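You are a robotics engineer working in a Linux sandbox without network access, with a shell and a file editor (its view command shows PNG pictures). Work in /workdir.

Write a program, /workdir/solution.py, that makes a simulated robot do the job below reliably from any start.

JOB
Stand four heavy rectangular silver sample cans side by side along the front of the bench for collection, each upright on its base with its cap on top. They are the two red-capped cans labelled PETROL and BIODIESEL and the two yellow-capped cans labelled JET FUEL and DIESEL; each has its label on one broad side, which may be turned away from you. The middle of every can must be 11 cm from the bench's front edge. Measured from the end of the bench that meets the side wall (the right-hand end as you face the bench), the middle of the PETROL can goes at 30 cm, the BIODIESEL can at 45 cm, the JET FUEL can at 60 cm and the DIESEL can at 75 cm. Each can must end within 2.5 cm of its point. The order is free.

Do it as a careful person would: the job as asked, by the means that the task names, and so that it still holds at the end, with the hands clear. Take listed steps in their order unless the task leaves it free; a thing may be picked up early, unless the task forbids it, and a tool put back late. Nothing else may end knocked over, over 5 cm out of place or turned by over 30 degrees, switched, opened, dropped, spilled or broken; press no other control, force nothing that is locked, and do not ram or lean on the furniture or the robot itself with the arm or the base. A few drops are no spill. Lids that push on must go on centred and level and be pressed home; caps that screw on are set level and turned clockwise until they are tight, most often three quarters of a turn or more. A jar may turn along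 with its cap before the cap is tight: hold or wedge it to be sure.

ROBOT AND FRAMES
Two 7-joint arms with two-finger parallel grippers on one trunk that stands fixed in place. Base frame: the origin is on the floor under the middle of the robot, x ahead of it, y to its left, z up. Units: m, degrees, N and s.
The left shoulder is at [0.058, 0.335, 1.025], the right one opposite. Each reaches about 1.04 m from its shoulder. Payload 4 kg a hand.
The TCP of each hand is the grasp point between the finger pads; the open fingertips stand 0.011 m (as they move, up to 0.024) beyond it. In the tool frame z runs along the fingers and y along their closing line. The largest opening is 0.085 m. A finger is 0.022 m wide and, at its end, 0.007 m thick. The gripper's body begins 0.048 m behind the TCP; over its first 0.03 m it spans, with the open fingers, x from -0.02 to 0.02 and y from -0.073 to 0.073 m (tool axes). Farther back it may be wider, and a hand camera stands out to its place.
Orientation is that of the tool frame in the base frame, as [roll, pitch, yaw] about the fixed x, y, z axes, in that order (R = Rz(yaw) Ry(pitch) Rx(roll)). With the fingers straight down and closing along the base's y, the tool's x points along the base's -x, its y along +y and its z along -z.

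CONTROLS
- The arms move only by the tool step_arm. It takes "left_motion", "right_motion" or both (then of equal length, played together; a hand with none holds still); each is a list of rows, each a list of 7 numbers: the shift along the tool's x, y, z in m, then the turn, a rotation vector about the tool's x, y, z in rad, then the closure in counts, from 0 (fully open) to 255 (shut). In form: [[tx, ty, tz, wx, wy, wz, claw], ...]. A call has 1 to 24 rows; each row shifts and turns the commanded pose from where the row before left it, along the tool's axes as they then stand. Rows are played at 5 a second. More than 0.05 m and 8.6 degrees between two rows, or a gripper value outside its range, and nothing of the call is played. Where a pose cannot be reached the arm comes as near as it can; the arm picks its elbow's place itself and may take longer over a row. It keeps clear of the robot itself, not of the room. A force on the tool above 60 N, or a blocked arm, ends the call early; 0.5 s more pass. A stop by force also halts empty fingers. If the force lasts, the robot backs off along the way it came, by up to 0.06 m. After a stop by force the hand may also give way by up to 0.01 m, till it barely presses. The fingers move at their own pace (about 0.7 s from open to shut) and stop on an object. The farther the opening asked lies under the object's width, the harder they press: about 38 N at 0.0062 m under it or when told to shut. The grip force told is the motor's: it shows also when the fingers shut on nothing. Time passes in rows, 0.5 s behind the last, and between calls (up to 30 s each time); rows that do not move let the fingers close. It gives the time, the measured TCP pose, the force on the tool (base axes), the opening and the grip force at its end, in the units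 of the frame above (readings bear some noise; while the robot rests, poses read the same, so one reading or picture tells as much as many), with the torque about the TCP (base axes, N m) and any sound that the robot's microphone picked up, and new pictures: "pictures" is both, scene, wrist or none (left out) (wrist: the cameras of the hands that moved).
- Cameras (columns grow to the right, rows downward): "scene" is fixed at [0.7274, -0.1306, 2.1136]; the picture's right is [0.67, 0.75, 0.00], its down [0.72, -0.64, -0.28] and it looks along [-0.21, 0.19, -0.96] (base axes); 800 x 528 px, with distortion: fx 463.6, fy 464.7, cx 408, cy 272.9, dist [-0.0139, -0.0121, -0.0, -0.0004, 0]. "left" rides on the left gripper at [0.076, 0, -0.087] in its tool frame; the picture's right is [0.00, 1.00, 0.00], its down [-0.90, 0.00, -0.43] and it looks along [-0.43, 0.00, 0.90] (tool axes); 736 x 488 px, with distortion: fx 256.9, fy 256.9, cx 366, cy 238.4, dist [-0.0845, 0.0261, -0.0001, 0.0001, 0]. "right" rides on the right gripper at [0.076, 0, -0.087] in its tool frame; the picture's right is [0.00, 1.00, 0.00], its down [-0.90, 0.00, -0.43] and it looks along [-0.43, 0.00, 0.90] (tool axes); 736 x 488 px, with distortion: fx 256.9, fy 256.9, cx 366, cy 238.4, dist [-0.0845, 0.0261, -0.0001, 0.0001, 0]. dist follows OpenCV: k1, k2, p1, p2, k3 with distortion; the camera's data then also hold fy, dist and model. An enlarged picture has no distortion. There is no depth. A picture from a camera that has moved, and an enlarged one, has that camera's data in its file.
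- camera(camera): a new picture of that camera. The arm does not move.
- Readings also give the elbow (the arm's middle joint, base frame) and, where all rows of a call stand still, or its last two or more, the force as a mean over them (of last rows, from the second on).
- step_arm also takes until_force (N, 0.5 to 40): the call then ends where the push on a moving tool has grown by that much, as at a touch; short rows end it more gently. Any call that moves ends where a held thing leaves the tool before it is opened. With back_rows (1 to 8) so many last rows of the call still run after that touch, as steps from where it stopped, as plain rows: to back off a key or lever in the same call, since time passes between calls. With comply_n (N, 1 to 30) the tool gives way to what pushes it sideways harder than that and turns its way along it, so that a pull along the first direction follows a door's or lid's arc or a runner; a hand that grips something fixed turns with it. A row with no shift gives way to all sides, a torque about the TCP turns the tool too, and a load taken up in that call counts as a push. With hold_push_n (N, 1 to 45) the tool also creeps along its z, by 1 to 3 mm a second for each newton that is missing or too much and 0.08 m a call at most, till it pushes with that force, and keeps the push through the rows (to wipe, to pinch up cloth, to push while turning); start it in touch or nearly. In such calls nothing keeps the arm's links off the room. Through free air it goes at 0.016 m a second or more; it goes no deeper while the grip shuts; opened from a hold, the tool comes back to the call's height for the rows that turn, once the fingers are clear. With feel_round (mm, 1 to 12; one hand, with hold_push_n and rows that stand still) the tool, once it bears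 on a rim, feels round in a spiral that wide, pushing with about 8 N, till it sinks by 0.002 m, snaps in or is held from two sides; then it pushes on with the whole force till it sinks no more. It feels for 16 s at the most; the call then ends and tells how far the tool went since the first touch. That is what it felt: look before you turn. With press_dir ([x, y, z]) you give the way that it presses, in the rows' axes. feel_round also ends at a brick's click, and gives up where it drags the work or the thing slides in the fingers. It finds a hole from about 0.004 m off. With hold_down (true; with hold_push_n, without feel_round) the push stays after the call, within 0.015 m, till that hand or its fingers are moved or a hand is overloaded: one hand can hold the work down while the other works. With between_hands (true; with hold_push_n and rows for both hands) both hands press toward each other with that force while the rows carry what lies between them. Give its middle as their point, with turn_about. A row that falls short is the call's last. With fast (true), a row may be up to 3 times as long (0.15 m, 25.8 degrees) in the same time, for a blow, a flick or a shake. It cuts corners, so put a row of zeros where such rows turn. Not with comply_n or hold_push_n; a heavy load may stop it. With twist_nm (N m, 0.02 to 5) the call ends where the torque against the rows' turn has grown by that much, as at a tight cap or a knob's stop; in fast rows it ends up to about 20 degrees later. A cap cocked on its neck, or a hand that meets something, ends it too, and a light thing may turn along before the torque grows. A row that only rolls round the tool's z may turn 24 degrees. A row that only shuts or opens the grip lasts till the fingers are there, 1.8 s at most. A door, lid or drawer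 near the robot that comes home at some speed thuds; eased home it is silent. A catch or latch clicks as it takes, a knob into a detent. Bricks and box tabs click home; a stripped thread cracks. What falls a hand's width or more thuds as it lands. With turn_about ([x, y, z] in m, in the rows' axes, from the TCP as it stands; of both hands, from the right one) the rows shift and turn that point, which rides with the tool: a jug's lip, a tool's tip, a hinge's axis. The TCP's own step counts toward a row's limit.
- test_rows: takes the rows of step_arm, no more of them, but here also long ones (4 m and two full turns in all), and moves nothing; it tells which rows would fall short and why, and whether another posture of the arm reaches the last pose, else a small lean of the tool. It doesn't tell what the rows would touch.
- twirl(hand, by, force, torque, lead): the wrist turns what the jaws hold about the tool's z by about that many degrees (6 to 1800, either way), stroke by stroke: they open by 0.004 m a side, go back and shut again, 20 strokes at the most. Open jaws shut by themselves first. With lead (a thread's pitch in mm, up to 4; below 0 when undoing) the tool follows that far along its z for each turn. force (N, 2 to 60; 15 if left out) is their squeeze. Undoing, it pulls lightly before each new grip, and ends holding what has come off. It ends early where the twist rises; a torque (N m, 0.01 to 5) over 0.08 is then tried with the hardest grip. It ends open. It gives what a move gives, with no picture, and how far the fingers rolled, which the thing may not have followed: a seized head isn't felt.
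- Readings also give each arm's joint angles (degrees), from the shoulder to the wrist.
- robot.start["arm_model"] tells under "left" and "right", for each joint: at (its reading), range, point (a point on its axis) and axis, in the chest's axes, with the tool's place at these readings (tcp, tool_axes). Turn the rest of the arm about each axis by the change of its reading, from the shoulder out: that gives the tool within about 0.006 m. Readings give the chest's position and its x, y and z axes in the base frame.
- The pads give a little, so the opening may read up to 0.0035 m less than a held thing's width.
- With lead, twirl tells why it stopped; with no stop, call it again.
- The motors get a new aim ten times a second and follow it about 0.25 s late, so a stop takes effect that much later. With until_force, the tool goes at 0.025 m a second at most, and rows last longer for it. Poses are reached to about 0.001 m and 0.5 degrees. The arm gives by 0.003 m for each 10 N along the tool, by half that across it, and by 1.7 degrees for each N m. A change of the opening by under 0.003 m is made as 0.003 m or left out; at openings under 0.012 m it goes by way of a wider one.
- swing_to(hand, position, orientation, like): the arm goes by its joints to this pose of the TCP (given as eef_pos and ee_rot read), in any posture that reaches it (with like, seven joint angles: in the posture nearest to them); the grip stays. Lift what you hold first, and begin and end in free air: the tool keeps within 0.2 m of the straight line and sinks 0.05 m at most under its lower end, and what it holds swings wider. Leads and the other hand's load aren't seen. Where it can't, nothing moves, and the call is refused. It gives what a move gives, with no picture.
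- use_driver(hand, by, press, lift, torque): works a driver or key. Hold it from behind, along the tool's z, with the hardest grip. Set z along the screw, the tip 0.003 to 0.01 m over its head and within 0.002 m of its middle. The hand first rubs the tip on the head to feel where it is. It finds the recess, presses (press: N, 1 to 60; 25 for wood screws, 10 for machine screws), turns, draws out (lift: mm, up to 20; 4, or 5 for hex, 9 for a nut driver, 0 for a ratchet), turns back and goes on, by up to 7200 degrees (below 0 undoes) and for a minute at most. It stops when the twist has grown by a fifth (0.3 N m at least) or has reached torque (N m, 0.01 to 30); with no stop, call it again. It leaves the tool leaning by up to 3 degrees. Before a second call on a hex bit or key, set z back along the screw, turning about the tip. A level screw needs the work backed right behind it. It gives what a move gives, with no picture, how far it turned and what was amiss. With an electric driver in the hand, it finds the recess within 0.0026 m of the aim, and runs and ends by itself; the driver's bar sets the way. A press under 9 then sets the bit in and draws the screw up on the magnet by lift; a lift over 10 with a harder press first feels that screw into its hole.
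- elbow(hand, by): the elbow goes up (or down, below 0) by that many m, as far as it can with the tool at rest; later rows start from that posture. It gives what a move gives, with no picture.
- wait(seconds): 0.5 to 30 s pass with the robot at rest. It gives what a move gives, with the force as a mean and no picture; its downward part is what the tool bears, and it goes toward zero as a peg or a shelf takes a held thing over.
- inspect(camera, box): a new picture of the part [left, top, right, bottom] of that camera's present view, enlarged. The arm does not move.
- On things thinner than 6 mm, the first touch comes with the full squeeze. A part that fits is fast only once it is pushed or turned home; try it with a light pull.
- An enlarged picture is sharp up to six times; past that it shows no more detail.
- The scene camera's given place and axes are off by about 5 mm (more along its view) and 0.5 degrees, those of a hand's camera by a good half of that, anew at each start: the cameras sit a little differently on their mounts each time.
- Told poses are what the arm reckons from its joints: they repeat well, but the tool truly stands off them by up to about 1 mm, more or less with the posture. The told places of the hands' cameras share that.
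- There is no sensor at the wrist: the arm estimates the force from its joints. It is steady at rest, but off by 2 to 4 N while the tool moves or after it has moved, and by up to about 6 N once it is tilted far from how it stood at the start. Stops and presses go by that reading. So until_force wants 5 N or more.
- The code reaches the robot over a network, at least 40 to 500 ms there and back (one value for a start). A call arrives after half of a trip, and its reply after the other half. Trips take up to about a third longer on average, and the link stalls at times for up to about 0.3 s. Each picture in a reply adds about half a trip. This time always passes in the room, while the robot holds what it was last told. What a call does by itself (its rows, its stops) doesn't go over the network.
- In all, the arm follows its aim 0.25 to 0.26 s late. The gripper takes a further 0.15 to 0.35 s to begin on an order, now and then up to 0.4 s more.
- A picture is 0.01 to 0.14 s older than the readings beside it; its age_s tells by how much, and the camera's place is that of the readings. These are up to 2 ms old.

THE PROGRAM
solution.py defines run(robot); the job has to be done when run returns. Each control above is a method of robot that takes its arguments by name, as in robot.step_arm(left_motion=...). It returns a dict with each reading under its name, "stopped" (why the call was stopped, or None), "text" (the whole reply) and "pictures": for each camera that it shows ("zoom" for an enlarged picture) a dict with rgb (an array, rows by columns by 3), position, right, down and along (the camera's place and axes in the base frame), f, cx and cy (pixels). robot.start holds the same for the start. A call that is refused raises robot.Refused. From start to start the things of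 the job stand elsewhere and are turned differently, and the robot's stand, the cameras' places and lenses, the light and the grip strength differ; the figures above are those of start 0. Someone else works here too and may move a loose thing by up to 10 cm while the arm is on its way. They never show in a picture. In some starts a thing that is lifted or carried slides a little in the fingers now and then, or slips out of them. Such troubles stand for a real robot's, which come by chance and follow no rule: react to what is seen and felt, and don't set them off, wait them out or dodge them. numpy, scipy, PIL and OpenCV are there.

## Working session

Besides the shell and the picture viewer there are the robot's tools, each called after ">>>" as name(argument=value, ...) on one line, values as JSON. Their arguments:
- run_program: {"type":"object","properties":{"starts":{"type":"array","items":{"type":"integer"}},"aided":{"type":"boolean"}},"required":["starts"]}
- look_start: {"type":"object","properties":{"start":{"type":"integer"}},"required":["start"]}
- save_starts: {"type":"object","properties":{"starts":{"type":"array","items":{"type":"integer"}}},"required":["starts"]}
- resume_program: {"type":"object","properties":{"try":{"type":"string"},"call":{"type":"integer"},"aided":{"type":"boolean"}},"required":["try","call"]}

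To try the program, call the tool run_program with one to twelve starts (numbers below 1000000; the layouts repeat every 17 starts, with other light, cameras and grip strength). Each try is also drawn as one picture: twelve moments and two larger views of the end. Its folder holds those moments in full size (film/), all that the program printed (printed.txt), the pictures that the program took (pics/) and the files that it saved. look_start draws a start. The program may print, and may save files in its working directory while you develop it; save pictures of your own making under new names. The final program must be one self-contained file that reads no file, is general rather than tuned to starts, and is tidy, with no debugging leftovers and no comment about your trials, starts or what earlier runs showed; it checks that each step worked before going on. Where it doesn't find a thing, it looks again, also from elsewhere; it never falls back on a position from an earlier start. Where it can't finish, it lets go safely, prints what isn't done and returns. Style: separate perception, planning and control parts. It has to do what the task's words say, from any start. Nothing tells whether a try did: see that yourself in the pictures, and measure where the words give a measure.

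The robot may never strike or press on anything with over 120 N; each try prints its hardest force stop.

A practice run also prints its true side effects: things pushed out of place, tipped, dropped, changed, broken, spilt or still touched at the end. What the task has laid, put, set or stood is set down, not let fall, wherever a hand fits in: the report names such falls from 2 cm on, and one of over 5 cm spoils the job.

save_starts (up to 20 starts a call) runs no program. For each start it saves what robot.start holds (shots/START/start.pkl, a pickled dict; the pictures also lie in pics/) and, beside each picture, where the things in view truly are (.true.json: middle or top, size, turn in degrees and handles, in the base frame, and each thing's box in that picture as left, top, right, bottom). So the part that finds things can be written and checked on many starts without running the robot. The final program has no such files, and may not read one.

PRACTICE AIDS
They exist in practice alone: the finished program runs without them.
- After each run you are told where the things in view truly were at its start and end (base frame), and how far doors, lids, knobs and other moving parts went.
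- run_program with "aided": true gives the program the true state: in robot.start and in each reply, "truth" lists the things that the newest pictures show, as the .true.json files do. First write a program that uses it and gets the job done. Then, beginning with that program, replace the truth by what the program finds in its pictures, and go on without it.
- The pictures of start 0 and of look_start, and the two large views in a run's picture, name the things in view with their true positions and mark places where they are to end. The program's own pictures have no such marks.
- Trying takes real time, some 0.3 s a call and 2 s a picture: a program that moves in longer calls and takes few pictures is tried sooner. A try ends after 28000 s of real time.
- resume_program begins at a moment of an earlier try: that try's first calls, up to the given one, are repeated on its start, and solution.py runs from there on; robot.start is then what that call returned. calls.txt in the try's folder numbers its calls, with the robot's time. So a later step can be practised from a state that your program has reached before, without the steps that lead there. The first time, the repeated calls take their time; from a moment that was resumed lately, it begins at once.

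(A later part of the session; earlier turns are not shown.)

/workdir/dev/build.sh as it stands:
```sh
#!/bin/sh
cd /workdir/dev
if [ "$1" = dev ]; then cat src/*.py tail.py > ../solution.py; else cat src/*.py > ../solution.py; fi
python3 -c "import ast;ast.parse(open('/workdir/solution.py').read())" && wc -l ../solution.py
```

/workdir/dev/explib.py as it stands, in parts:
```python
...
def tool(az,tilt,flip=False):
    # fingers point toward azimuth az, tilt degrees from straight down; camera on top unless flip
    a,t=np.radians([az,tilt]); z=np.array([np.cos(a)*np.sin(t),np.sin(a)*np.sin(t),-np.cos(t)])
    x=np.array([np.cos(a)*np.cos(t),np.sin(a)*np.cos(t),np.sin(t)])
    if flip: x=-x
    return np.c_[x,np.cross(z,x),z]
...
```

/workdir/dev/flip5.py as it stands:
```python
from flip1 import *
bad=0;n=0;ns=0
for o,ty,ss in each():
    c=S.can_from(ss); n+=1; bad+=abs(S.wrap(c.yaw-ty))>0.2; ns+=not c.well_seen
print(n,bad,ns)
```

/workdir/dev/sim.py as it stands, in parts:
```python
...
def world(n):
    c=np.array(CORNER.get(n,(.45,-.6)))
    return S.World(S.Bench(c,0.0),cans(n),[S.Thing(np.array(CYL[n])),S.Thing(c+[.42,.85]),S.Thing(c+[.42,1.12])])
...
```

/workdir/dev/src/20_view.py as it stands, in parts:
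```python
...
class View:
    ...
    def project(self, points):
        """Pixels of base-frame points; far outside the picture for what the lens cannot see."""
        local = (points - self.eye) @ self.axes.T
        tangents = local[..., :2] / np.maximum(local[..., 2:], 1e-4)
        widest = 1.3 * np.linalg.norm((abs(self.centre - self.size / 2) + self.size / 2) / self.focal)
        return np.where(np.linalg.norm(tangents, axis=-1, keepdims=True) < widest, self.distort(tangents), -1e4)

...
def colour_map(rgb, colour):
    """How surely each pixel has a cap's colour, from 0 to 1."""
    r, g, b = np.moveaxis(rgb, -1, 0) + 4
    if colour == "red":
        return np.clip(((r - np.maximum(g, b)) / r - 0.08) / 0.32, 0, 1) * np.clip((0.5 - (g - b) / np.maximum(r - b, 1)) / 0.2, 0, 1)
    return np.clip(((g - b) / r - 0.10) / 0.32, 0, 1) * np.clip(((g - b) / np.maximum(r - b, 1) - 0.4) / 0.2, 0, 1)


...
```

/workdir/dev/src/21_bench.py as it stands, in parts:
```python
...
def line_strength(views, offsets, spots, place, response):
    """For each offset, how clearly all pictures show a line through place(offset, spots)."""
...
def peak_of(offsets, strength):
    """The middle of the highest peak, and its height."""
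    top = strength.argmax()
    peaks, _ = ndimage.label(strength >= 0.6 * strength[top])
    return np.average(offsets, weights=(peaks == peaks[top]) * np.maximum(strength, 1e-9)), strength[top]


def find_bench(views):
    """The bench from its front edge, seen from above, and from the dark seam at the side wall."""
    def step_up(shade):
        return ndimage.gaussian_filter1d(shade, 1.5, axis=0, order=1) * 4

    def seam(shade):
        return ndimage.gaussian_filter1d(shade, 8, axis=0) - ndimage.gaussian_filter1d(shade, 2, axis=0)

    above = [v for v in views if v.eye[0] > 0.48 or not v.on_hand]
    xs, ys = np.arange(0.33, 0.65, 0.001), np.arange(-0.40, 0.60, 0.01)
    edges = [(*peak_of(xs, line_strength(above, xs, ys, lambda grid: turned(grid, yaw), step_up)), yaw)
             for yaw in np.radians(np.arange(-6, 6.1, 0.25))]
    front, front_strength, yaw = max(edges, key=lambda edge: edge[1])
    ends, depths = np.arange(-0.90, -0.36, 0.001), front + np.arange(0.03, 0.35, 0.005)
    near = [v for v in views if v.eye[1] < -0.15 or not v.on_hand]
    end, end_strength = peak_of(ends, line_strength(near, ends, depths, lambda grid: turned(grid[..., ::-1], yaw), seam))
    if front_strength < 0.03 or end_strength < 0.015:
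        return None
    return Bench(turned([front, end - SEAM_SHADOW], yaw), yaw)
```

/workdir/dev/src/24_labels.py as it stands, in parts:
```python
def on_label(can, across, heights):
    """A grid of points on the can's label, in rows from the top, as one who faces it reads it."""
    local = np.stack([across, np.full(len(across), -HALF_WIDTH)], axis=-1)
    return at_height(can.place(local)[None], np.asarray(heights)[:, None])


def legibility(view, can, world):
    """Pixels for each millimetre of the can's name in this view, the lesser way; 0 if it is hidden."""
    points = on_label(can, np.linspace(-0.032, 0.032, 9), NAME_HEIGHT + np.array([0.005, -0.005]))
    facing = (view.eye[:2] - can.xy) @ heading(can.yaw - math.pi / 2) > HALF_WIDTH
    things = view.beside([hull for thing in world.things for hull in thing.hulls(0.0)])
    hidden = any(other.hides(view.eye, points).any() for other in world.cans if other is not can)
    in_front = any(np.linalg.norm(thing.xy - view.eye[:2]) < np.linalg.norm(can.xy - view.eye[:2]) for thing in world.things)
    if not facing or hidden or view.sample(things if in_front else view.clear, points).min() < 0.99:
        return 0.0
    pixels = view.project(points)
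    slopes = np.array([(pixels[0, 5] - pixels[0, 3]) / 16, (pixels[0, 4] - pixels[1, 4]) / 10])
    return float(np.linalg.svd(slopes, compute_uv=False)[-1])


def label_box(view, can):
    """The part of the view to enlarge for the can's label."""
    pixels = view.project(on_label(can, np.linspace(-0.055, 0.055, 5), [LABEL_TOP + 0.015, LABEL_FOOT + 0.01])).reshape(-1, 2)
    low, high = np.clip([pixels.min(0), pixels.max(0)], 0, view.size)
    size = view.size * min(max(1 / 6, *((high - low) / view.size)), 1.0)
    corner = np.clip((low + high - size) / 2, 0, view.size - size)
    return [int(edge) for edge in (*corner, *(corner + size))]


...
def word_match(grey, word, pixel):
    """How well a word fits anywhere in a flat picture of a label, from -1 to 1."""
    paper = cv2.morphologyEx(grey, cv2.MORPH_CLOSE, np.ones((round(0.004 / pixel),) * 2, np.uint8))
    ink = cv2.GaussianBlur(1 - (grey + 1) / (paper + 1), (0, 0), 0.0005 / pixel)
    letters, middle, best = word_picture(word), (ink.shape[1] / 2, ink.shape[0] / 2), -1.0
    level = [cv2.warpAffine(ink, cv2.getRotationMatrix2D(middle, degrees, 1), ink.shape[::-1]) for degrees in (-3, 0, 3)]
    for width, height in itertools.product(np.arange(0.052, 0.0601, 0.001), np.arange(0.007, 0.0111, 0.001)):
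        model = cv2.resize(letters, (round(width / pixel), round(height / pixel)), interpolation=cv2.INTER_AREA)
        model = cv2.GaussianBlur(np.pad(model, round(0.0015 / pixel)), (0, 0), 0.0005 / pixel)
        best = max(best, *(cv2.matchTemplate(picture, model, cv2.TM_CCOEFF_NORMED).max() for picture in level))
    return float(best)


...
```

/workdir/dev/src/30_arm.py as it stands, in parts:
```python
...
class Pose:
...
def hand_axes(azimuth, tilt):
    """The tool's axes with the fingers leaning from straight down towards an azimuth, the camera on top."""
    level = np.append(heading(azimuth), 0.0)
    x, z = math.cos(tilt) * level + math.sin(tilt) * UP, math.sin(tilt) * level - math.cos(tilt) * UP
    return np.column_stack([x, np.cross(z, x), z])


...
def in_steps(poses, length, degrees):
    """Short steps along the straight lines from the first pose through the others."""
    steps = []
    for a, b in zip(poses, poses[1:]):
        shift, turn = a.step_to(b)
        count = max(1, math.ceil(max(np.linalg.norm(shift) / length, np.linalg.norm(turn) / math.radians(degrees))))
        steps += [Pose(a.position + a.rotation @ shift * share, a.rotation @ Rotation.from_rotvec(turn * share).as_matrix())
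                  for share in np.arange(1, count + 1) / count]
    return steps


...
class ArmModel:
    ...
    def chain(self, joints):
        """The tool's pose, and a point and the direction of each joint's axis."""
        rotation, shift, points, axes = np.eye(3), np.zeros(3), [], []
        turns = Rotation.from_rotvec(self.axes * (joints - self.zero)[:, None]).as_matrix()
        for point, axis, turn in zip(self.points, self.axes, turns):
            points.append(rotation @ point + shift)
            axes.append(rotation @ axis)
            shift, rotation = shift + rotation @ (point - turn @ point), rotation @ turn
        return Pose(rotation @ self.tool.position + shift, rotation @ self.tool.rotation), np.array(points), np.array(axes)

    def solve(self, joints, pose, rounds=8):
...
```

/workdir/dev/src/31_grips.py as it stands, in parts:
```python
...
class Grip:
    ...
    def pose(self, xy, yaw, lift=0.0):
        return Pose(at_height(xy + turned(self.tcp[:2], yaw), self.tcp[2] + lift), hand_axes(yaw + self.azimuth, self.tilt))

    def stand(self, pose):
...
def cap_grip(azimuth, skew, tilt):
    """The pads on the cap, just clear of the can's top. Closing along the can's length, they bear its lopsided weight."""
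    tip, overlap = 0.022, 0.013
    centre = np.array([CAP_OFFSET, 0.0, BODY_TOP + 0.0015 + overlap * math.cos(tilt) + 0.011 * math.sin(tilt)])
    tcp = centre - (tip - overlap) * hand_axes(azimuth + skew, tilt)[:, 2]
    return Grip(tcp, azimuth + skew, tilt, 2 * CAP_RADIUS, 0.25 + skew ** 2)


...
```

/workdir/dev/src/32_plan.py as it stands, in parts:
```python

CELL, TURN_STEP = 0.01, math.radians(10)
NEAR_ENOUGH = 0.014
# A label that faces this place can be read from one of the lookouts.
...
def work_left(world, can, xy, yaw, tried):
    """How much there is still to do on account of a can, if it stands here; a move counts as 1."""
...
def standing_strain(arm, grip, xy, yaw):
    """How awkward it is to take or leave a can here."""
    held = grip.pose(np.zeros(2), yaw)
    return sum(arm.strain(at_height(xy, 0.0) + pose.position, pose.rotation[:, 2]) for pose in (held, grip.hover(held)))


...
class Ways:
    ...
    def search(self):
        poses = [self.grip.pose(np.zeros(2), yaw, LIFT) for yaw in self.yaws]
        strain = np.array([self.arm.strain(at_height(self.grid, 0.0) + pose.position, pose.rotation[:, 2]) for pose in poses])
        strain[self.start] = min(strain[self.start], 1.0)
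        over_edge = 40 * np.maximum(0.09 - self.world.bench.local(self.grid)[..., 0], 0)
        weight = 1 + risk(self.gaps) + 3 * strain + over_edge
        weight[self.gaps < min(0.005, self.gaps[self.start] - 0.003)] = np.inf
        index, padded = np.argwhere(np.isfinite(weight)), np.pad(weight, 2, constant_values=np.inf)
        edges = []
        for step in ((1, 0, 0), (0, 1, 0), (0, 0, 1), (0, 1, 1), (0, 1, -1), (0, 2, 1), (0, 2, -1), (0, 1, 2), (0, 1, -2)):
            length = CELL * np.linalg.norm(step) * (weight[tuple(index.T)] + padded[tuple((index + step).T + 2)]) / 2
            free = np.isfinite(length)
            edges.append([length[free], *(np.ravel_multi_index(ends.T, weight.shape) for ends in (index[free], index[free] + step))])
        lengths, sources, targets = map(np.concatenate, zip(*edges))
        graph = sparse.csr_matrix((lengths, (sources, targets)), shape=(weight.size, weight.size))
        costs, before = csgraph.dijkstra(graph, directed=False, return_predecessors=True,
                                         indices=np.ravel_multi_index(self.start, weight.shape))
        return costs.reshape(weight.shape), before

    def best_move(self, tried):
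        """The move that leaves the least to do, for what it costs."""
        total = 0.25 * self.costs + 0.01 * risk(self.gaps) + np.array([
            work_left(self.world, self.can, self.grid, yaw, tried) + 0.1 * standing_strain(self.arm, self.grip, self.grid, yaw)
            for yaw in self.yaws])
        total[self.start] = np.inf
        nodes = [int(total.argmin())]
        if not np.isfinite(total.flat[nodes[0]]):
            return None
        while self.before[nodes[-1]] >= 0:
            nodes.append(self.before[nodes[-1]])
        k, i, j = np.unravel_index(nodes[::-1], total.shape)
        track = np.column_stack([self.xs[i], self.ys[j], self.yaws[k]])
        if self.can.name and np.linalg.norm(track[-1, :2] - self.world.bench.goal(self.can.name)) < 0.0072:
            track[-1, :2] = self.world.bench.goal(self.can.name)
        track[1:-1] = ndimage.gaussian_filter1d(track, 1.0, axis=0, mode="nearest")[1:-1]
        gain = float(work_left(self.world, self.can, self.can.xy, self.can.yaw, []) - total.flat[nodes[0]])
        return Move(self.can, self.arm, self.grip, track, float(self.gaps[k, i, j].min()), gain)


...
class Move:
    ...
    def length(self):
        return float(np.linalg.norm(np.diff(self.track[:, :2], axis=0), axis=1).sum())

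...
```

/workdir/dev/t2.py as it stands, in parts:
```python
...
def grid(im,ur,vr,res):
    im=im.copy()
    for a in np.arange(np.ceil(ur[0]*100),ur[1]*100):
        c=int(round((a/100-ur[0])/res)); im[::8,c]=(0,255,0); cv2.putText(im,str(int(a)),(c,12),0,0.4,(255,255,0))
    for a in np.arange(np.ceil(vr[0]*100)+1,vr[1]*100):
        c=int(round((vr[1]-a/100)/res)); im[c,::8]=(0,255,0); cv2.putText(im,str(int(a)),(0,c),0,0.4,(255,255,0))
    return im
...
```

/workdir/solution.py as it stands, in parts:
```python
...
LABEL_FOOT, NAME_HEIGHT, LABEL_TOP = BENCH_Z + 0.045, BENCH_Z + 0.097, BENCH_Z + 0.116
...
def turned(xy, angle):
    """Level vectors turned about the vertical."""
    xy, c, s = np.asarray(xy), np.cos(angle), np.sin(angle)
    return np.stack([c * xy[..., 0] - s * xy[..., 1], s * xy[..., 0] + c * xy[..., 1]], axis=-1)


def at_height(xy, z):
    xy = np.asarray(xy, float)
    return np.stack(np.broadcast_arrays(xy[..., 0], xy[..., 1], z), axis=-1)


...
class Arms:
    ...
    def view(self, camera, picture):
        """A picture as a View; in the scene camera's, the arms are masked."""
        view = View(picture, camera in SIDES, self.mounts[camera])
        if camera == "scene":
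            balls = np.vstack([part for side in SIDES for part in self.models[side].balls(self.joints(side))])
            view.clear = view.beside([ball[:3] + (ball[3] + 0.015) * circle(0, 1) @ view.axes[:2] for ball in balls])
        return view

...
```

```bash
cd /workdir/dev; cp ../solution.py before_tidy.py
python3 - <<'EOF'
def sub(path, old, new):
    s = open(path).read()
    assert s.count(old) == 1, (path, old, s.count(old))
    open(path, "w").write(s.replace(old, new))

sub("src/20_view.py",
'''    if colour == "red":
        return np.clip(((r - np.maximum(g, b)) / r - 0.08) / 0.32, 0, 1) * np.clip((0.5 - (g - b) / np.maximum(r - b, 1)) / 0.2, 0, 1)
    return np.clip(((g - b) / r - 0.10) / 0.32, 0, 1) * np.clip(((g - b) / np.maximum(r - b, 1) - 0.4) / 0.2, 0, 1)
''',
'''    hue = (g - b) / np.maximum(r - b, 1)
    if colour == "red":
        return np.clip(((r - np.maximum(g, b)) / r - 0.08) / 0.32, 0, 1) * np.clip((0.5 - hue) / 0.2, 0, 1)
    return np.clip(((g - b) / r - 0.10) / 0.32, 0, 1) * np.clip((hue - 0.4) / 0.2, 0, 1)
''')
sub("src/21_bench.py",
'''    end, end_strength = peak_of(ends, line_strength(near, ends, depths, lambda grid: turned(grid[..., ::-1], yaw), seam))
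''',
'''    seams = line_strength(near, ends, depths, lambda grid: turned(grid[..., ::-1], yaw), seam)
    end, end_strength = peak_of(ends, seams)
''')
sub("src/24_labels.py",
'''    in_front = any(np.linalg.norm(thing.xy - view.eye[:2]) < np.linalg.norm(can.xy - view.eye[:2]) for thing in world.things)
''',
'''    distance = np.linalg.norm(can.xy - view.eye[:2])
    in_front = any(np.linalg.norm(thing.xy - view.eye[:2]) < distance for thing in world.things)
''')
sub("src/24_labels.py",
'''    pixels = view.project(on_label(can, np.linspace(-0.055, 0.055, 5), [LABEL_TOP + 0.015, LABEL_FOOT + 0.01])).reshape(-1, 2)
''',
'''    points = on_label(can, np.linspace(-0.055, 0.055, 5), [LABEL_TOP + 0.015, LABEL_FOOT + 0.01])
    pixels = view.project(points).reshape(-1, 2)
''')
sub("src/24_labels.py",
'''    level = [cv2.warpAffine(ink, cv2.getRotationMatrix2D(middle, degrees, 1), ink.shape[::-1]) for degrees in (-3, 0, 3)]
''',
'''    level = [cv2.warpAffine(ink, cv2.getRotationMatrix2D(middle, slant, 1), ink.shape[::-1]) for slant in (-3, 0, 3)]
''')
sub("src/30_arm.py",
'''        steps += [Pose(a.position + a.rotation @ shift * share, a.rotation @ Rotation.from_rotvec(turn * share).as_matrix())
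''',
'''        steps += [Pose(a.position + a.rotation @ shift * share,
                       a.rotation @ Rotation.from_rotvec(turn * share).as_matrix())
''')
sub("src/30_arm.py",
'''        return Pose(rotation @ self.tool.position + shift, rotation @ self.tool.rotation), np.array(points), np.array(axes)
''',
'''        tool = Pose(rotation @ self.tool.position + shift, rotation @ self.tool.rotation)
        return tool, np.array(points), np.array(axes)
''')
sub("src/31_grips.py",
'''        return Pose(at_height(xy + turned(self.tcp[:2], yaw), self.tcp[2] + lift), hand_axes(yaw + self.azimuth, self.tilt))
''',
'''        position = at_height(xy + turned(self.tcp[:2], yaw), self.tcp[2] + lift)
        return Pose(position, hand_axes(yaw + self.azimuth, self.tilt))
''')
sub("src/31_grips.py",
'''    """The pads on the cap, just clear of the can's top. Closing along the can's length, they bear its lopsided weight."""
''',
'''    """The pads on the cap, just clear of the can's top. Closing along the can, they bear its lopsided weight."""
''')
sub("src/32_plan.py",
'''        strain = np.array([self.arm.strain(at_height(self.grid, 0.0) + pose.position, pose.rotation[:, 2]) for pose in poses])
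''',
'''        places = at_height(self.grid, 0.0)
        strain = np.array([self.arm.strain(places + pose.position, pose.rotation[:, 2]) for pose in poses])
''')
sub("src/32_plan.py",
'''        for step in ((1, 0, 0), (0, 1, 0), (0, 0, 1), (0, 1, 1), (0, 1, -1), (0, 2, 1), (0, 2, -1), (0, 1, 2), (0, 1, -2)):
''',
'''        for step in NEIGHBOURS:
''')
sub("src/32_plan.py",
'''CELL, TURN_STEP = 0.01, math.radians(10)
''',
'''# The grid on which ways are searched, and the steps [turn, x, y] that join its nodes.
CELL, TURN_STEP = 0.01, math.radians(10)
NEIGHBOURS = ((1, 0, 0), (0, 1, 0), (0, 0, 1), (0, 1, 1), (0, 1, -1), (0, 2, 1), (0, 2, -1), (0, 1, 2), (0, 1, -2))
''')
sub("src/32_plan.py",
'''            edges.append([length[free], *(np.ravel_multi_index(ends.T, weight.shape) for ends in (index[free], index[free] + step))])
''',
'''            ends = index[free], index[free] + step
            edges.append([length[free], *(np.ravel_multi_index(end.T, weight.shape) for end in ends)])
''')
sub("src/32_plan.py",
'''            work_left(self.world, self.can, self.grid, yaw, tried) + 0.1 * standing_strain(self.arm, self.grip, self.grid, yaw)
            for yaw in self.yaws])
''',
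'''            work_left(self.world, self.can, self.grid, yaw, tried)
            + 0.1 * standing_strain(self.arm, self.grip, self.grid, yaw) for yaw in self.yaws])
''')
EOF
./build.sh; awk 'length>120 {print FILENAME":"FNR": "$0}' ../solution.py; diff before_tidy.py ../solution.py | grep -c '^[<>]'
(time python3 sim.py 0) 2>&1 | tail -12; python3 flip5.py | tail -3; ./build.sh; grep -n "truth\|open(\|pickle" ../solution.py
```

```text
1379 ../solution.py
41
0
   JET FUEL r body az60>90 t40 len0.18 tight0.044 gain1.25 miss 0.000 15.9s
   PETROL r body az5>5 t30 len0.17 tight0.042 gain1.07 miss 0.000 10.6s
   BIODIESEL l cap(0) az-2>-2 t65 len0.26 tight0.036 gain1.09 miss 0.000 7.1s
   DIESEL l cap(0) az20>0 t45 len0.17 tight0.029 gain0.86 miss 0.000 2.6s

real	0m38.019s
user	0m34.221s
sys	0m3.552s
176 0 0
1379 ../solution.py
```

>>> run_program(starts=[102,103,104,105,106,107,108,109,110,111,112,113], aided=false)

```text
start 102: the program ran to its end; ended at 339 s after 101 calls; force stops 0; side effects: none; picture: runs/018_start102/film.png
truly, at the start (base frame, m): sample can middle [0.706, 0.334, 1.092], turned -70.0 degrees; sample can middle [0.724, -0.231, 1.092], turned -175.0 degrees; sample can middle [0.686, -0.017, 1.092], turned -120.0 degrees; sample can middle [0.819, -0.056, 1.092], turned -92.0 degrees
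truly, at the end (base frame, m): sample can middle [0.561, 0.25, 1.092], turned -90.0 degrees; sample can middle [0.56, -0.2, 1.092], turned -175.0 degrees; sample can middle [0.561, 0.099, 1.092], turned -90.0 degrees; sample can middle [0.56, -0.05, 1.092], turned -92.0 degrees
All four cans stand on their points.

start 103: the program ran to its end; ended at 347 s after 106 calls; force stops 0; side effects: none; picture: runs/018_start103/film.png
truly, at the start (base frame, m): sample can middle [0.673, 0.307, 1.092], turned -70.0 degrees; sample can middle [0.704, -0.166, 1.092], turned -175.0 degrees; sample can middle [0.663, -0.002, 1.092], turned -120.0 degrees; sample can middle [0.787, 0.025, 1.092], turned -92.0 degrees
truly, at the end (base frame, m): sample can middle [0.61, 0.195, 1.092], turned -91.0 degrees; sample can middle [0.608, -0.253, 1.092], turned -175.0 degrees; sample can middle [0.608, 0.05, 1.092], turned -91.0 degrees; sample can middle [0.609, -0.103, 1.092], turned -92.0 degrees
PETROL: the can did not come up
All four cans stand on their points.

start 104: the program ran to its end; ended at 375 s after 112 calls; force stops 0; side effects: none; picture: runs/018_start104/film.png
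truly, at the start (base frame, m): sample can middle [0.694, 0.163, 1.092], turned -70.0 degrees; sample can middle [0.711, -0.288, 1.092], turned -175.0 degrees; sample can middle [0.687, -0.063, 1.092], turned -120.0 degrees; sample can middle [0.826, -0.077, 1.092], turned -92.0 degrees
truly, at the end (base frame, m): sample can middle [0.565, 0.149, 1.092], turned -80.0 degrees; sample can middle [0.563, -0.302, 1.092], turned -175.0 degrees; sample can middle [0.565, -0.002, 1.092], turned -90.0 degrees; sample can middle [0.561, -0.153, 1.092], turned -90.0 degrees
PETROL: the can no longer hangs free in the fingers
DIESEL: the can no longer hangs free in the fingers
All four cans stand on their points.

start 105: the program ran to its end; ended at 392 s after 101 calls; force stops 0; side effects: none; picture: runs/018_start105/film.png
truly, at the start (base frame, m): sample can middle [0.704, 0.368, 1.092], turned -70.0 degrees; sample can middle [0.727, -0.195, 1.092], turned -175.0 degrees; sample can middle [0.721, 0.048, 1.092], turned -120.0 degrees; sample can middle [0.856, 0.062, 1.092], turned -92.0 degrees
truly, at the end (base frame, m): sample can middle [0.562, 0.157, 1.092], turned -90.0 degrees; sample can middle [0.561, -0.3, 1.092], turned -175.0 degrees; sample can middle [0.561, 0.0, 1.092], turned -91.0 degrees; sample can middle [0.561, -0.15, 1.092], turned -91.0 degrees
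All four cans stand on their points.

start 106: the program ran to its end; ended at 358 s after 100 calls; force stops 0; side effects: none; picture: runs/018_start106/film.png
truly, at the start (base frame, m): sample can middle [0.557, 0.322, 1.092], turned -70.0 degrees; sample can middle [0.554, -0.218, 1.092], turned -175.0 degrees; sample can middle [0.577, -0.033, 1.092], turned -120.0 degrees; sample can middle [0.711, -0.052, 1.092], turned -92.0 degrees; measuring cylinder middle [0.703, -0.271, 1.12], turned -82.0 degrees
truly, at the end (base frame, m): sample can middle [0.562, 0.15, 1.092], turned -90.0 degrees; sample can middle [0.559, -0.301, 1.092], turned -175.0 degrees; sample can middle [0.56, 0.001, 1.092], turned -89.0 degrees; sample can middle [0.56, -0.151, 1.092], turned -92.0 degrees; measuring cylinder middle [0.703, -0.271, 1.12], turned -82.0 degrees
All four cans stand on their points.

start 107: the program ran to its end; ended at 364 s after 109 calls; force stops 0; side effects: none; picture: runs/018_start107/film.png
truly, at the start (base frame, m): sample can middle [0.7, 0.237, 1.092], turned -70.0 degrees; sample can middle [0.704, -0.139, 1.092], turned -175.0 degrees; sample can middle [0.651, -0.012, 1.092], turned -120.0 degrees; sample can middle [0.814, 0.021, 1.092], turned -92.0 degrees
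truly, at the end (base frame, m): sample can middle [0.563, 0.247, 1.092], turned -90.0 degrees; sample can middle [0.561, -0.203, 1.092], turned -175.0 degrees; sample can middle [0.562, 0.096, 1.092], turned -90.0 degrees; sample can middle [0.561, -0.053, 1.092], turned -91.0 degrees
DIESEL: the can no longer hangs free in the fingers
DIESEL: the can no longer hangs free in the fingers
All four cans stand on their points.

start 108: the program ran to its end; ended at 357 s after 104 calls; force stops 0; side effects: none; picture: runs/018_start108/film.png
truly, at the start (base frame, m): sample can middle [0.706, 0.144, 1.092], turned -70.0 degrees; sample can middle [0.744, -0.3, 1.092], turned -175.0 degrees; sample can middle [0.714, -0.096, 1.092], turned -120.0 degrees; sample can middle [0.826, -0.088, 1.092], turned -92.0 degrees
truly, at the end (base frame, m): sample can middle [0.561, 0.15, 1.092], turned -80.0 degrees; sample can middle [0.564, -0.297, 1.092], turned -176.0 degrees; sample can middle [0.561, 0.004, 1.092], turned -90.0 degrees; sample can middle [0.563, -0.147, 1.092], turned -92.0 degrees
All four cans stand on their points.

start 109: the program ran to its end; ended at 367 s after 108 calls; force stops 0; side effects: none; picture: runs/018_start109/film.png
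truly, at the start (base frame, m): sample can middle [0.593, 0.274, 1.092], turned -70.0 degrees; sample can middle [0.613, -0.206, 1.092], turned -175.0 degrees; sample can middle [0.57, -0.049, 1.092], turned -120.0 degrees; sample can middle [0.718, -0.095, 1.092], turned -92.0 degrees; measuring cylinder middle [0.759, -0.271, 1.12], turned -82.0 degrees
truly, at the end (base frame, m): sample can middle [0.564, 0.145, 1.092], turned -90.0 degrees; sample can middle [0.562, -0.304, 1.092], turned -175.0 degrees; sample can middle [0.562, -0.006, 1.092], turned -90.0 degrees; sample can middle [0.562, -0.154, 1.092], turned -91.0 degrees
JET FUEL: the can no longer hangs free in the fingers
All four cans stand on their points.

start 110: the program ran to its end; ended at 331 s after 101 calls; force stops 0; side effects: none; picture: runs/018_start110/film.png
truly, at the start (base frame, m): sample can middle [0.538, 0.316, 1.092], turned -70.0 degrees; sample can middle [0.55, -0.244, 1.092], turned -175.0 degrees; sample can middle [0.492, 0.084, 1.092], turned -120.0 degrees; sample can middle [0.704, 0.113, 1.092], turned -92.0 degrees; measuring cylinder middle [0.697, -0.171, 1.12], turned -82.0 degrees
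truly, at the end (base frame, m): sample can middle [0.56, 0.25, 1.092], turned -89.0 degrees; sample can middle [0.559, -0.199, 1.092], turned -175.0 degrees; sample can middle [0.56, 0.102, 1.092], turned -89.0 degrees; sample can middle [0.56, -0.049, 1.092], turned -92.0 degrees; measuring cylinder middle [0.697, -0.171, 1.12], turned -82.0 degrees
All four cans stand on their points.

start 111: the program ran to its end; ended at 390 s after 121 calls; force stops 0; side effects: none; picture: runs/018_start111/film.png
truly, at the start (base frame, m): sample can middle [0.697, 0.464, 1.092], turned -70.0 degrees; sample can middle [0.688, -0.043, 1.092], turned -175.0 degrees; sample can middle [0.732, 0.106, 1.092], turned -120.0 degrees; sample can middle [0.861, 0.087, 1.092], turned -92.0 degrees
truly, at the end (base frame, m): sample can middle [0.56, 0.151, 1.092], turned -90.0 degrees; sample can middle [0.56, -0.299, 1.092], turned -176.0 degrees; sample can middle [0.56, 0.002, 1.092], turned -90.0 degrees; sample can middle [0.561, -0.15, 1.092], turned -91.0 degrees
PETROL: the can did not come up
JET FUEL: the can no longer hangs free in the fingers
All four cans stand on their points.

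start 112: the program ran to its end; ended at 359 s after 102 calls; force stops 0; side effects: none; picture: runs/018_start112/film.png
truly, at the start (base frame, m): sample can middle [0.507, 0.254, 1.092], turned -70.0 degrees; sample can middle [0.499, -0.255, 1.092], turned -175.0 degrees; sample can middle [0.527, -0.032, 1.092], turned -120.0 degrees; sample can middle [0.681, -0.046, 1.092], turned -92.0 degrees; measuring cylinder middle [0.723, -0.271, 1.12], turned -82.0 degrees
truly, at the end (base frame, m): sample can middle [0.559, 0.15, 1.092], turned 0.0 degrees; sample can middle [0.558, -0.298, 1.092], turned -175.0 degrees; sample can middle [0.56, -0.001, 1.092], turned -90.0 degrees; sample can middle [0.559, -0.148, 1.092], turned -92.0 degrees; measuring cylinder middle [0.723, -0.271, 1.12], turned -82.0 degrees
All four cans stand on their points.

start 113: the program ran to its end; ended at 361 s after 100 calls; force stops 0; side effects: none; picture: runs/018_start113/film.png
truly, at the start (base frame, m): sample can middle [0.766, 0.23, 1.092], turned -70.0 degrees; sample can middle [0.777, -0.285, 1.092], turned -175.0 degrees; sample can middle [0.753, 0.082, 1.092], turned -120.0 degrees; sample can middle [0.883, 0.07, 1.092], turned -92.0 degrees
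truly, at the end (base frame, m): sample can middle [0.611, 0.151, 1.092], turned -90.0 degrees; sample can middle [0.611, -0.299, 1.092], turned -175.0 degrees; sample can middle [0.611, 0.002, 1.092], turned -90.0 degrees; sample can middle [0.612, -0.149, 1.092], turned -92.0 degrees
All four cans stand on their points.
```

View /workdir/runs/018_start109/film.png

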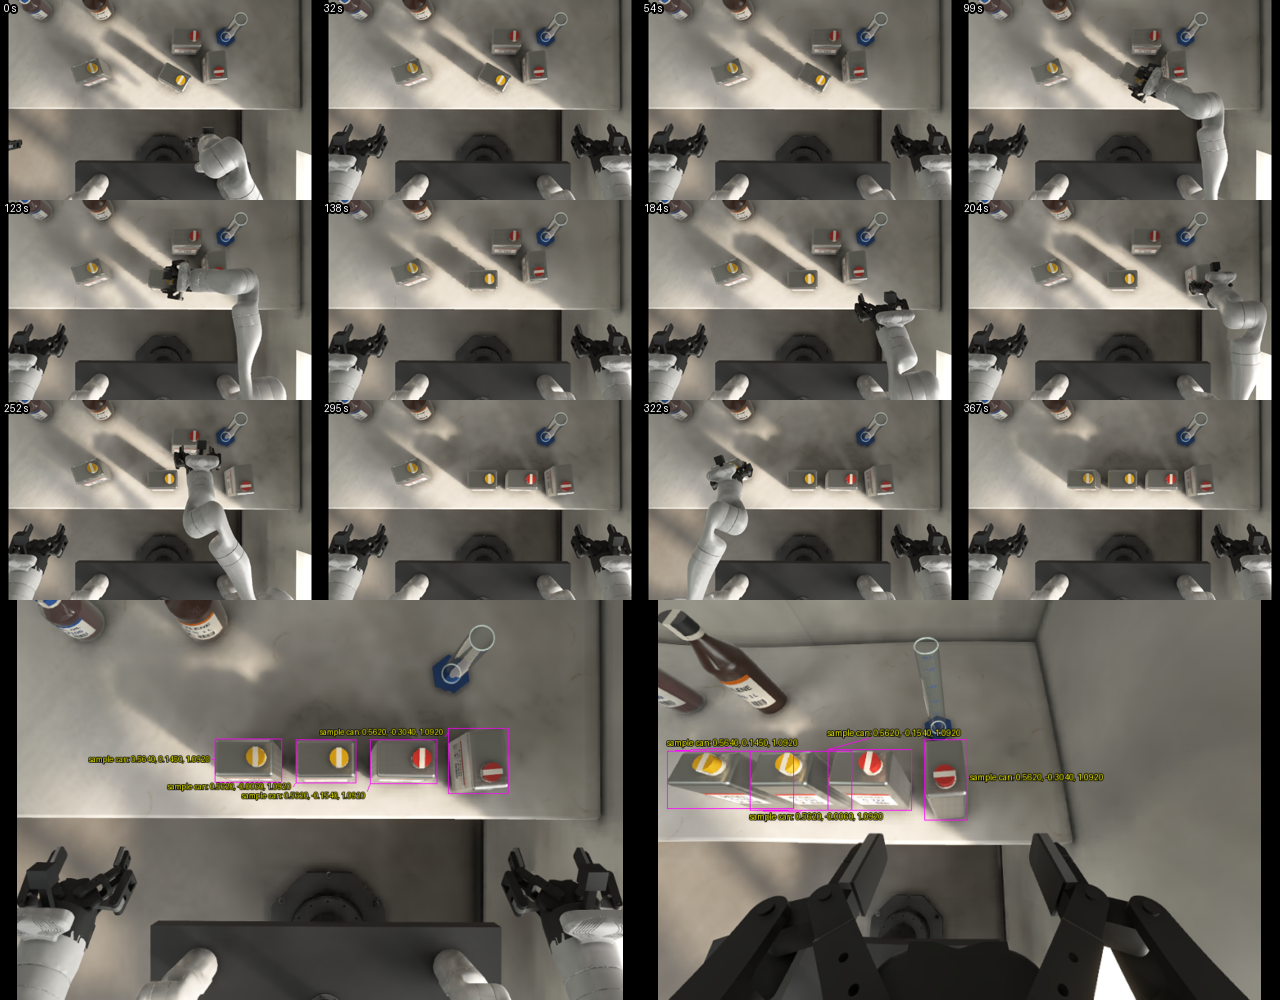

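>>> run_program(starts=[114,115,116,117,118,208,312,417,521,626,730,835], aided=false)

```text
start 114: the program ran to its end; ended at 372 s after 110 calls; force stops 0; side effects: none; picture: runs/019_start114/film.png
truly, at the start (base frame, m): sample can middle [0.529, 0.198, 1.092], turned -70.0 degrees; sample can middle [0.494, -0.3, 1.092], turned -175.0 degrees; sample can middle [0.511, -0.026, 1.092], turned -120.0 degrees; sample can middle [0.685, -0.048, 1.092], turned -92.0 degrees; measuring cylinder middle [0.704, -0.271, 1.12], turned -82.0 degrees
truly, at the end (base frame, m): sample can middle [0.564, 0.149, 1.092], turned 0.0 degrees; sample can middle [0.563, -0.298, 1.092], turned -175.0 degrees; sample can middle [0.563, 0.001, 1.092], turned 180.0 degrees; sample can middle [0.562, -0.15, 1.092], turned -92.0 degrees; measuring cylinder middle [0.704, -0.271, 1.12], turned -82.0 degrees
All four cans stand on their points.

start 115: the program ran to its end; ended at 373 s after 110 calls; force stops 0; side effects: none; picture: runs/019_start115/film.png
truly, at the start (base frame, m): sample can middle [0.668, 0.245, 1.092], turned -70.0 degrees; sample can middle [0.687, -0.18, 1.092], turned -175.0 degrees; sample can middle [0.69, 0.096, 1.092], turned -120.0 degrees; sample can middle [0.846, 0.101, 1.092], turned -92.0 degrees
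truly, at the end (base frame, m): sample can middle [0.564, 0.246, 1.092], turned -90.0 degrees; sample can middle [0.563, -0.202, 1.092], turned -175.0 degrees; sample can middle [0.562, 0.095, 1.092], turned -90.0 degrees; sample can middle [0.563, -0.053, 1.092], turned -92.0 degrees
DIESEL: the can no longer hangs free in the fingers
All four cans stand on their points.

start 116: the program ran to its end; ended at 372 s after 101 calls; force stops 0; side effects: none; picture: runs/019_start116/film.png
truly, at the start (base frame, m): sample can middle [0.718, 0.173, 1.092], turned -70.0 degrees; sample can middle [0.744, -0.136, 1.092], turned -175.0 degrees; sample can middle [0.742, -0.008, 1.092], turned -120.0 degrees; sample can middle [0.873, 0.029, 1.092], turned -92.0 degrees
truly, at the end (base frame, m): sample can middle [0.611, 0.149, 1.092], turned -80.0 degrees; sample can middle [0.61, -0.302, 1.092], turned -175.0 degrees; sample can middle [0.613, 0.0, 1.092], turned -90.0 degrees; sample can middle [0.613, -0.149, 1.092], turned -92.0 degrees
All four cans stand on their points.

start 117: the program ran to its end; ended at 546 s after 171 calls; force stops 0; side effects: none; picture: runs/019_start117/film.png
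truly, at the start (base frame, m): sample can middle [0.691, 0.376, 1.092], turned -70.0 degrees; sample can middle [0.691, -0.099, 1.092], turned -175.0 degrees; sample can middle [0.72, 0.091, 1.092], turned -120.0 degrees; sample can middle [0.889, 0.043, 1.092], turned -92.0 degrees
truly, at the end (base frame, m): sample can middle [0.56, 0.1, 1.092], turned -90.0 degrees; sample can middle [0.56, -0.35, 1.092], turned -175.0 degrees; sample can middle [0.559, -0.049, 1.092], turned -90.0 degrees; sample can middle [0.559, -0.201, 1.092], turned -101.0 degrees
PETROL: the can no longer hangs free in the fingers
PETROL: the can did not come up
PETROL: the can no longer hangs free in the fingers
DIESEL: the can no longer hangs free in the fingers
DIESEL: the can did not come up
DIESEL: the can no longer hangs free in the fingers
All four cans stand on their points.

start 118: the program ran to its end; ended at 508 s after 161 calls; force stops 0; side effects: none; picture: runs/019_start118/film.png
truly, at the start (base frame, m): sample can middle [0.759, 0.245, 1.092], turned -70.0 degrees; sample can middle [0.734, -0.17, 1.092], turned -175.0 degrees; sample can middle [0.74, 0.064, 1.092], turned -120.0 degrees; sample can middle [0.88, 0.079, 1.092], turned -92.0 degrees
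truly, at the end (base frame, m): sample can middle [0.561, 0.149, 1.092], turned -90.0 degrees; sample can middle [0.56, -0.3, 1.092], turned -176.0 degrees; sample can middle [0.56, -0.001, 1.092], turned -91.0 degrees; sample can middle [0.561, -0.15, 1.092], turned -92.0 degrees
PETROL: the can no longer hangs free in the fingers
PETROL: the can did not come up
JET FUEL: the can did not come up
JET FUEL: a hand fell short of its way
BIODIESEL: the can did not come up
BIODIESEL: a hand fell short of its way
DIESEL: the can no longer hangs free in the fingers
All four cans stand on their points.

start 208: the program ran to its end; ended at 361 s after 100 calls; force stops 0; side effects: none; picture: runs/019_start208/film.png
truly, at the start (base frame, m): sample can middle [0.557, 0.322, 1.092], turned -70.0 degrees; sample can middle [0.554, -0.218, 1.092], turned -175.0 degrees; sample can middle [0.577, -0.033, 1.092], turned -120.0 degrees; sample can middle [0.711, -0.052, 1.092], turned -92.0 degrees; measuring cylinder middle [0.703, -0.271, 1.12], turned -82.0 degrees
truly, at the end (base frame, m): sample can middle [0.561, 0.151, 1.092], turned -90.0 degrees; sample can middle [0.565, -0.299, 1.092], turned -175.0 degrees; sample can middle [0.561, 0.002, 1.092], turned -89.0 degrees; sample can middle [0.564, -0.148, 1.092], turned -92.0 degrees; measuring cylinder middle [0.703, -0.271, 1.12], turned -82.0 degrees
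All four cans stand on their points.

start 312: the program ran to its end; ended at 332 s after 102 calls; force stops 0; side effects: none; picture: runs/019_start312/film.png
truly, at the start (base frame, m): sample can middle [0.706, 0.144, 1.092], turned -70.0 degrees; sample can middle [0.744, -0.3, 1.092], turned -175.0 degrees; sample can middle [0.714, -0.096, 1.092], turned -120.0 degrees; sample can middle [0.826, -0.088, 1.092], turned -92.0 degrees
truly, at the end (base frame, m): sample can middle [0.557, 0.147, 1.092], turned -80.0 degrees; sample can middle [0.56, -0.304, 1.092], turned -175.0 degrees; sample can middle [0.56, -0.001, 1.092], turned -90.0 degrees; sample can middle [0.563, -0.153, 1.092], turned -91.0 degrees
All four cans stand on their points.

start 417: the program ran to its end; ended at 400 s after 123 calls; force stops 0; side effects: none; picture: runs/019_start417/film.png
truly, at the start (base frame, m): sample can middle [0.697, 0.464, 1.092], turned -70.0 degrees; sample can middle [0.688, -0.043, 1.092], turned -175.0 degrees; sample can middle [0.732, 0.106, 1.092], turned -120.0 degrees; sample can middle [0.861, 0.087, 1.092], turned -92.0 degrees
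truly, at the end (base frame, m): sample can middle [0.56, 0.15, 1.092], turned -90.0 degrees; sample can middle [0.561, -0.3, 1.092], turned -175.0 degrees; sample can middle [0.561, 0.0, 1.092], turned -90.0 degrees; sample can middle [0.561, -0.151, 1.092], turned -91.0 degrees
JET FUEL: the can no longer hangs free in the fingers
JET FUEL: the can no longer hangs free in the fingers
All four cans stand on their points.

start 521: the program ran to its end; ended at 354 s after 99 calls; force stops 0; side effects: none; picture: runs/019_start521/film.png
truly, at the start (base frame, m): sample can middle [0.766, 0.23, 1.092], turned -70.0 degrees; sample can middle [0.777, -0.285, 1.092], turned -175.0 degrees; sample can middle [0.753, 0.082, 1.092], turned -120.0 degrees; sample can middle [0.883, 0.07, 1.092], turned -92.0 degrees
truly, at the end (base frame, m): sample can middle [0.61, 0.151, 1.092], turned -90.0 degrees; sample can middle [0.61, -0.297, 1.092], turned -175.0 degrees; sample can middle [0.611, 0.005, 1.092], turned -90.0 degrees; sample can middle [0.611, -0.147, 1.092], turned -92.0 degrees
All four cans stand on their points.

start 626: the program ran to its end; ended at 393 s after 101 calls; force stops 0; side effects: none; picture: runs/019_start626/film.png
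truly, at the start (base frame, m): sample can middle [0.718, 0.173, 1.092], turned -70.0 degrees; sample can middle [0.744, -0.136, 1.092], turned -175.0 degrees; sample can middle [0.742, -0.008, 1.092], turned -120.0 degrees; sample can middle [0.873, 0.029, 1.092], turned -92.0 degrees
truly, at the end (base frame, m): sample can middle [0.609, 0.146, 1.092], turned -80.0 degrees; sample can middle [0.611, -0.303, 1.092], turned -175.0 degrees; sample can middle [0.611, -0.003, 1.092], turned -90.0 degrees; sample can middle [0.61, -0.153, 1.092], turned -93.0 degrees
All four cans stand on their points.

start 730: the program ran to its end; ended at 364 s after 106 calls; force stops 0; side effects: none; picture: runs/019_start730/film.png
truly, at the start (base frame, m): sample can middle [0.759, 0.245, 1.092], turned -70.0 degrees; sample can middle [0.734, -0.17, 1.092], turned -175.0 degrees; sample can middle [0.74, 0.064, 1.092], turned -120.0 degrees; sample can middle [0.88, 0.079, 1.092], turned -92.0 degrees
truly, at the end (base frame, m): sample can middle [0.561, 0.15, 1.092], turned -92.0 degrees; sample can middle [0.562, -0.299, 1.092], turned -175.0 degrees; sample can middle [0.561, 0.001, 1.092], turned -90.0 degrees; sample can middle [0.561, -0.15, 1.092], turned -90.0 degrees
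All four cans stand on their points.

start 835: the program ran to its end; ended at 1027 s after 247 calls; force stops 0; side effects: none; picture: runs/019_start835/film.png
truly, at the start (base frame, m): sample can middle [0.694, 0.163, 1.092], turned -70.0 degrees; sample can middle [0.711, -0.288, 1.092], turned -175.0 degrees; sample can middle [0.687, -0.063, 1.092], turned -120.0 degrees; sample can middle [0.826, -0.077, 1.092], turned -92.0 degrees
truly, at the end (base frame, m): sample can middle [0.562, 0.148, 1.092], turned -80.0 degrees; sample can middle [0.561, -0.302, 1.092], turned -175.0 degrees; sample can middle [0.564, -0.002, 1.092], turned -90.0 degrees; sample can middle [0.562, -0.152, 1.092], turned -91.0 degrees
PETROL: something on the bench has moved
JET FUEL: something on the bench has moved
PETROL: something on the bench has moved
PETROL: something on the bench has moved
JET FUEL: something on the bench has moved
JET FUEL: something on the bench has moved
PETROL: something on the bench has moved
PETROL: something on the bench has moved
PETROL: something on the bench has moved
PETROL: something on the bench has moved
JET FUEL: something on the bench has moved
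JET FUEL: something on the bench has moved
JET FUEL: something on the bench has moved
PETROL: something on the bench has moved
JET FUEL: something on the bench has moved
JET FUEL: something on the bench has moved
All four cans stand on their points.
```

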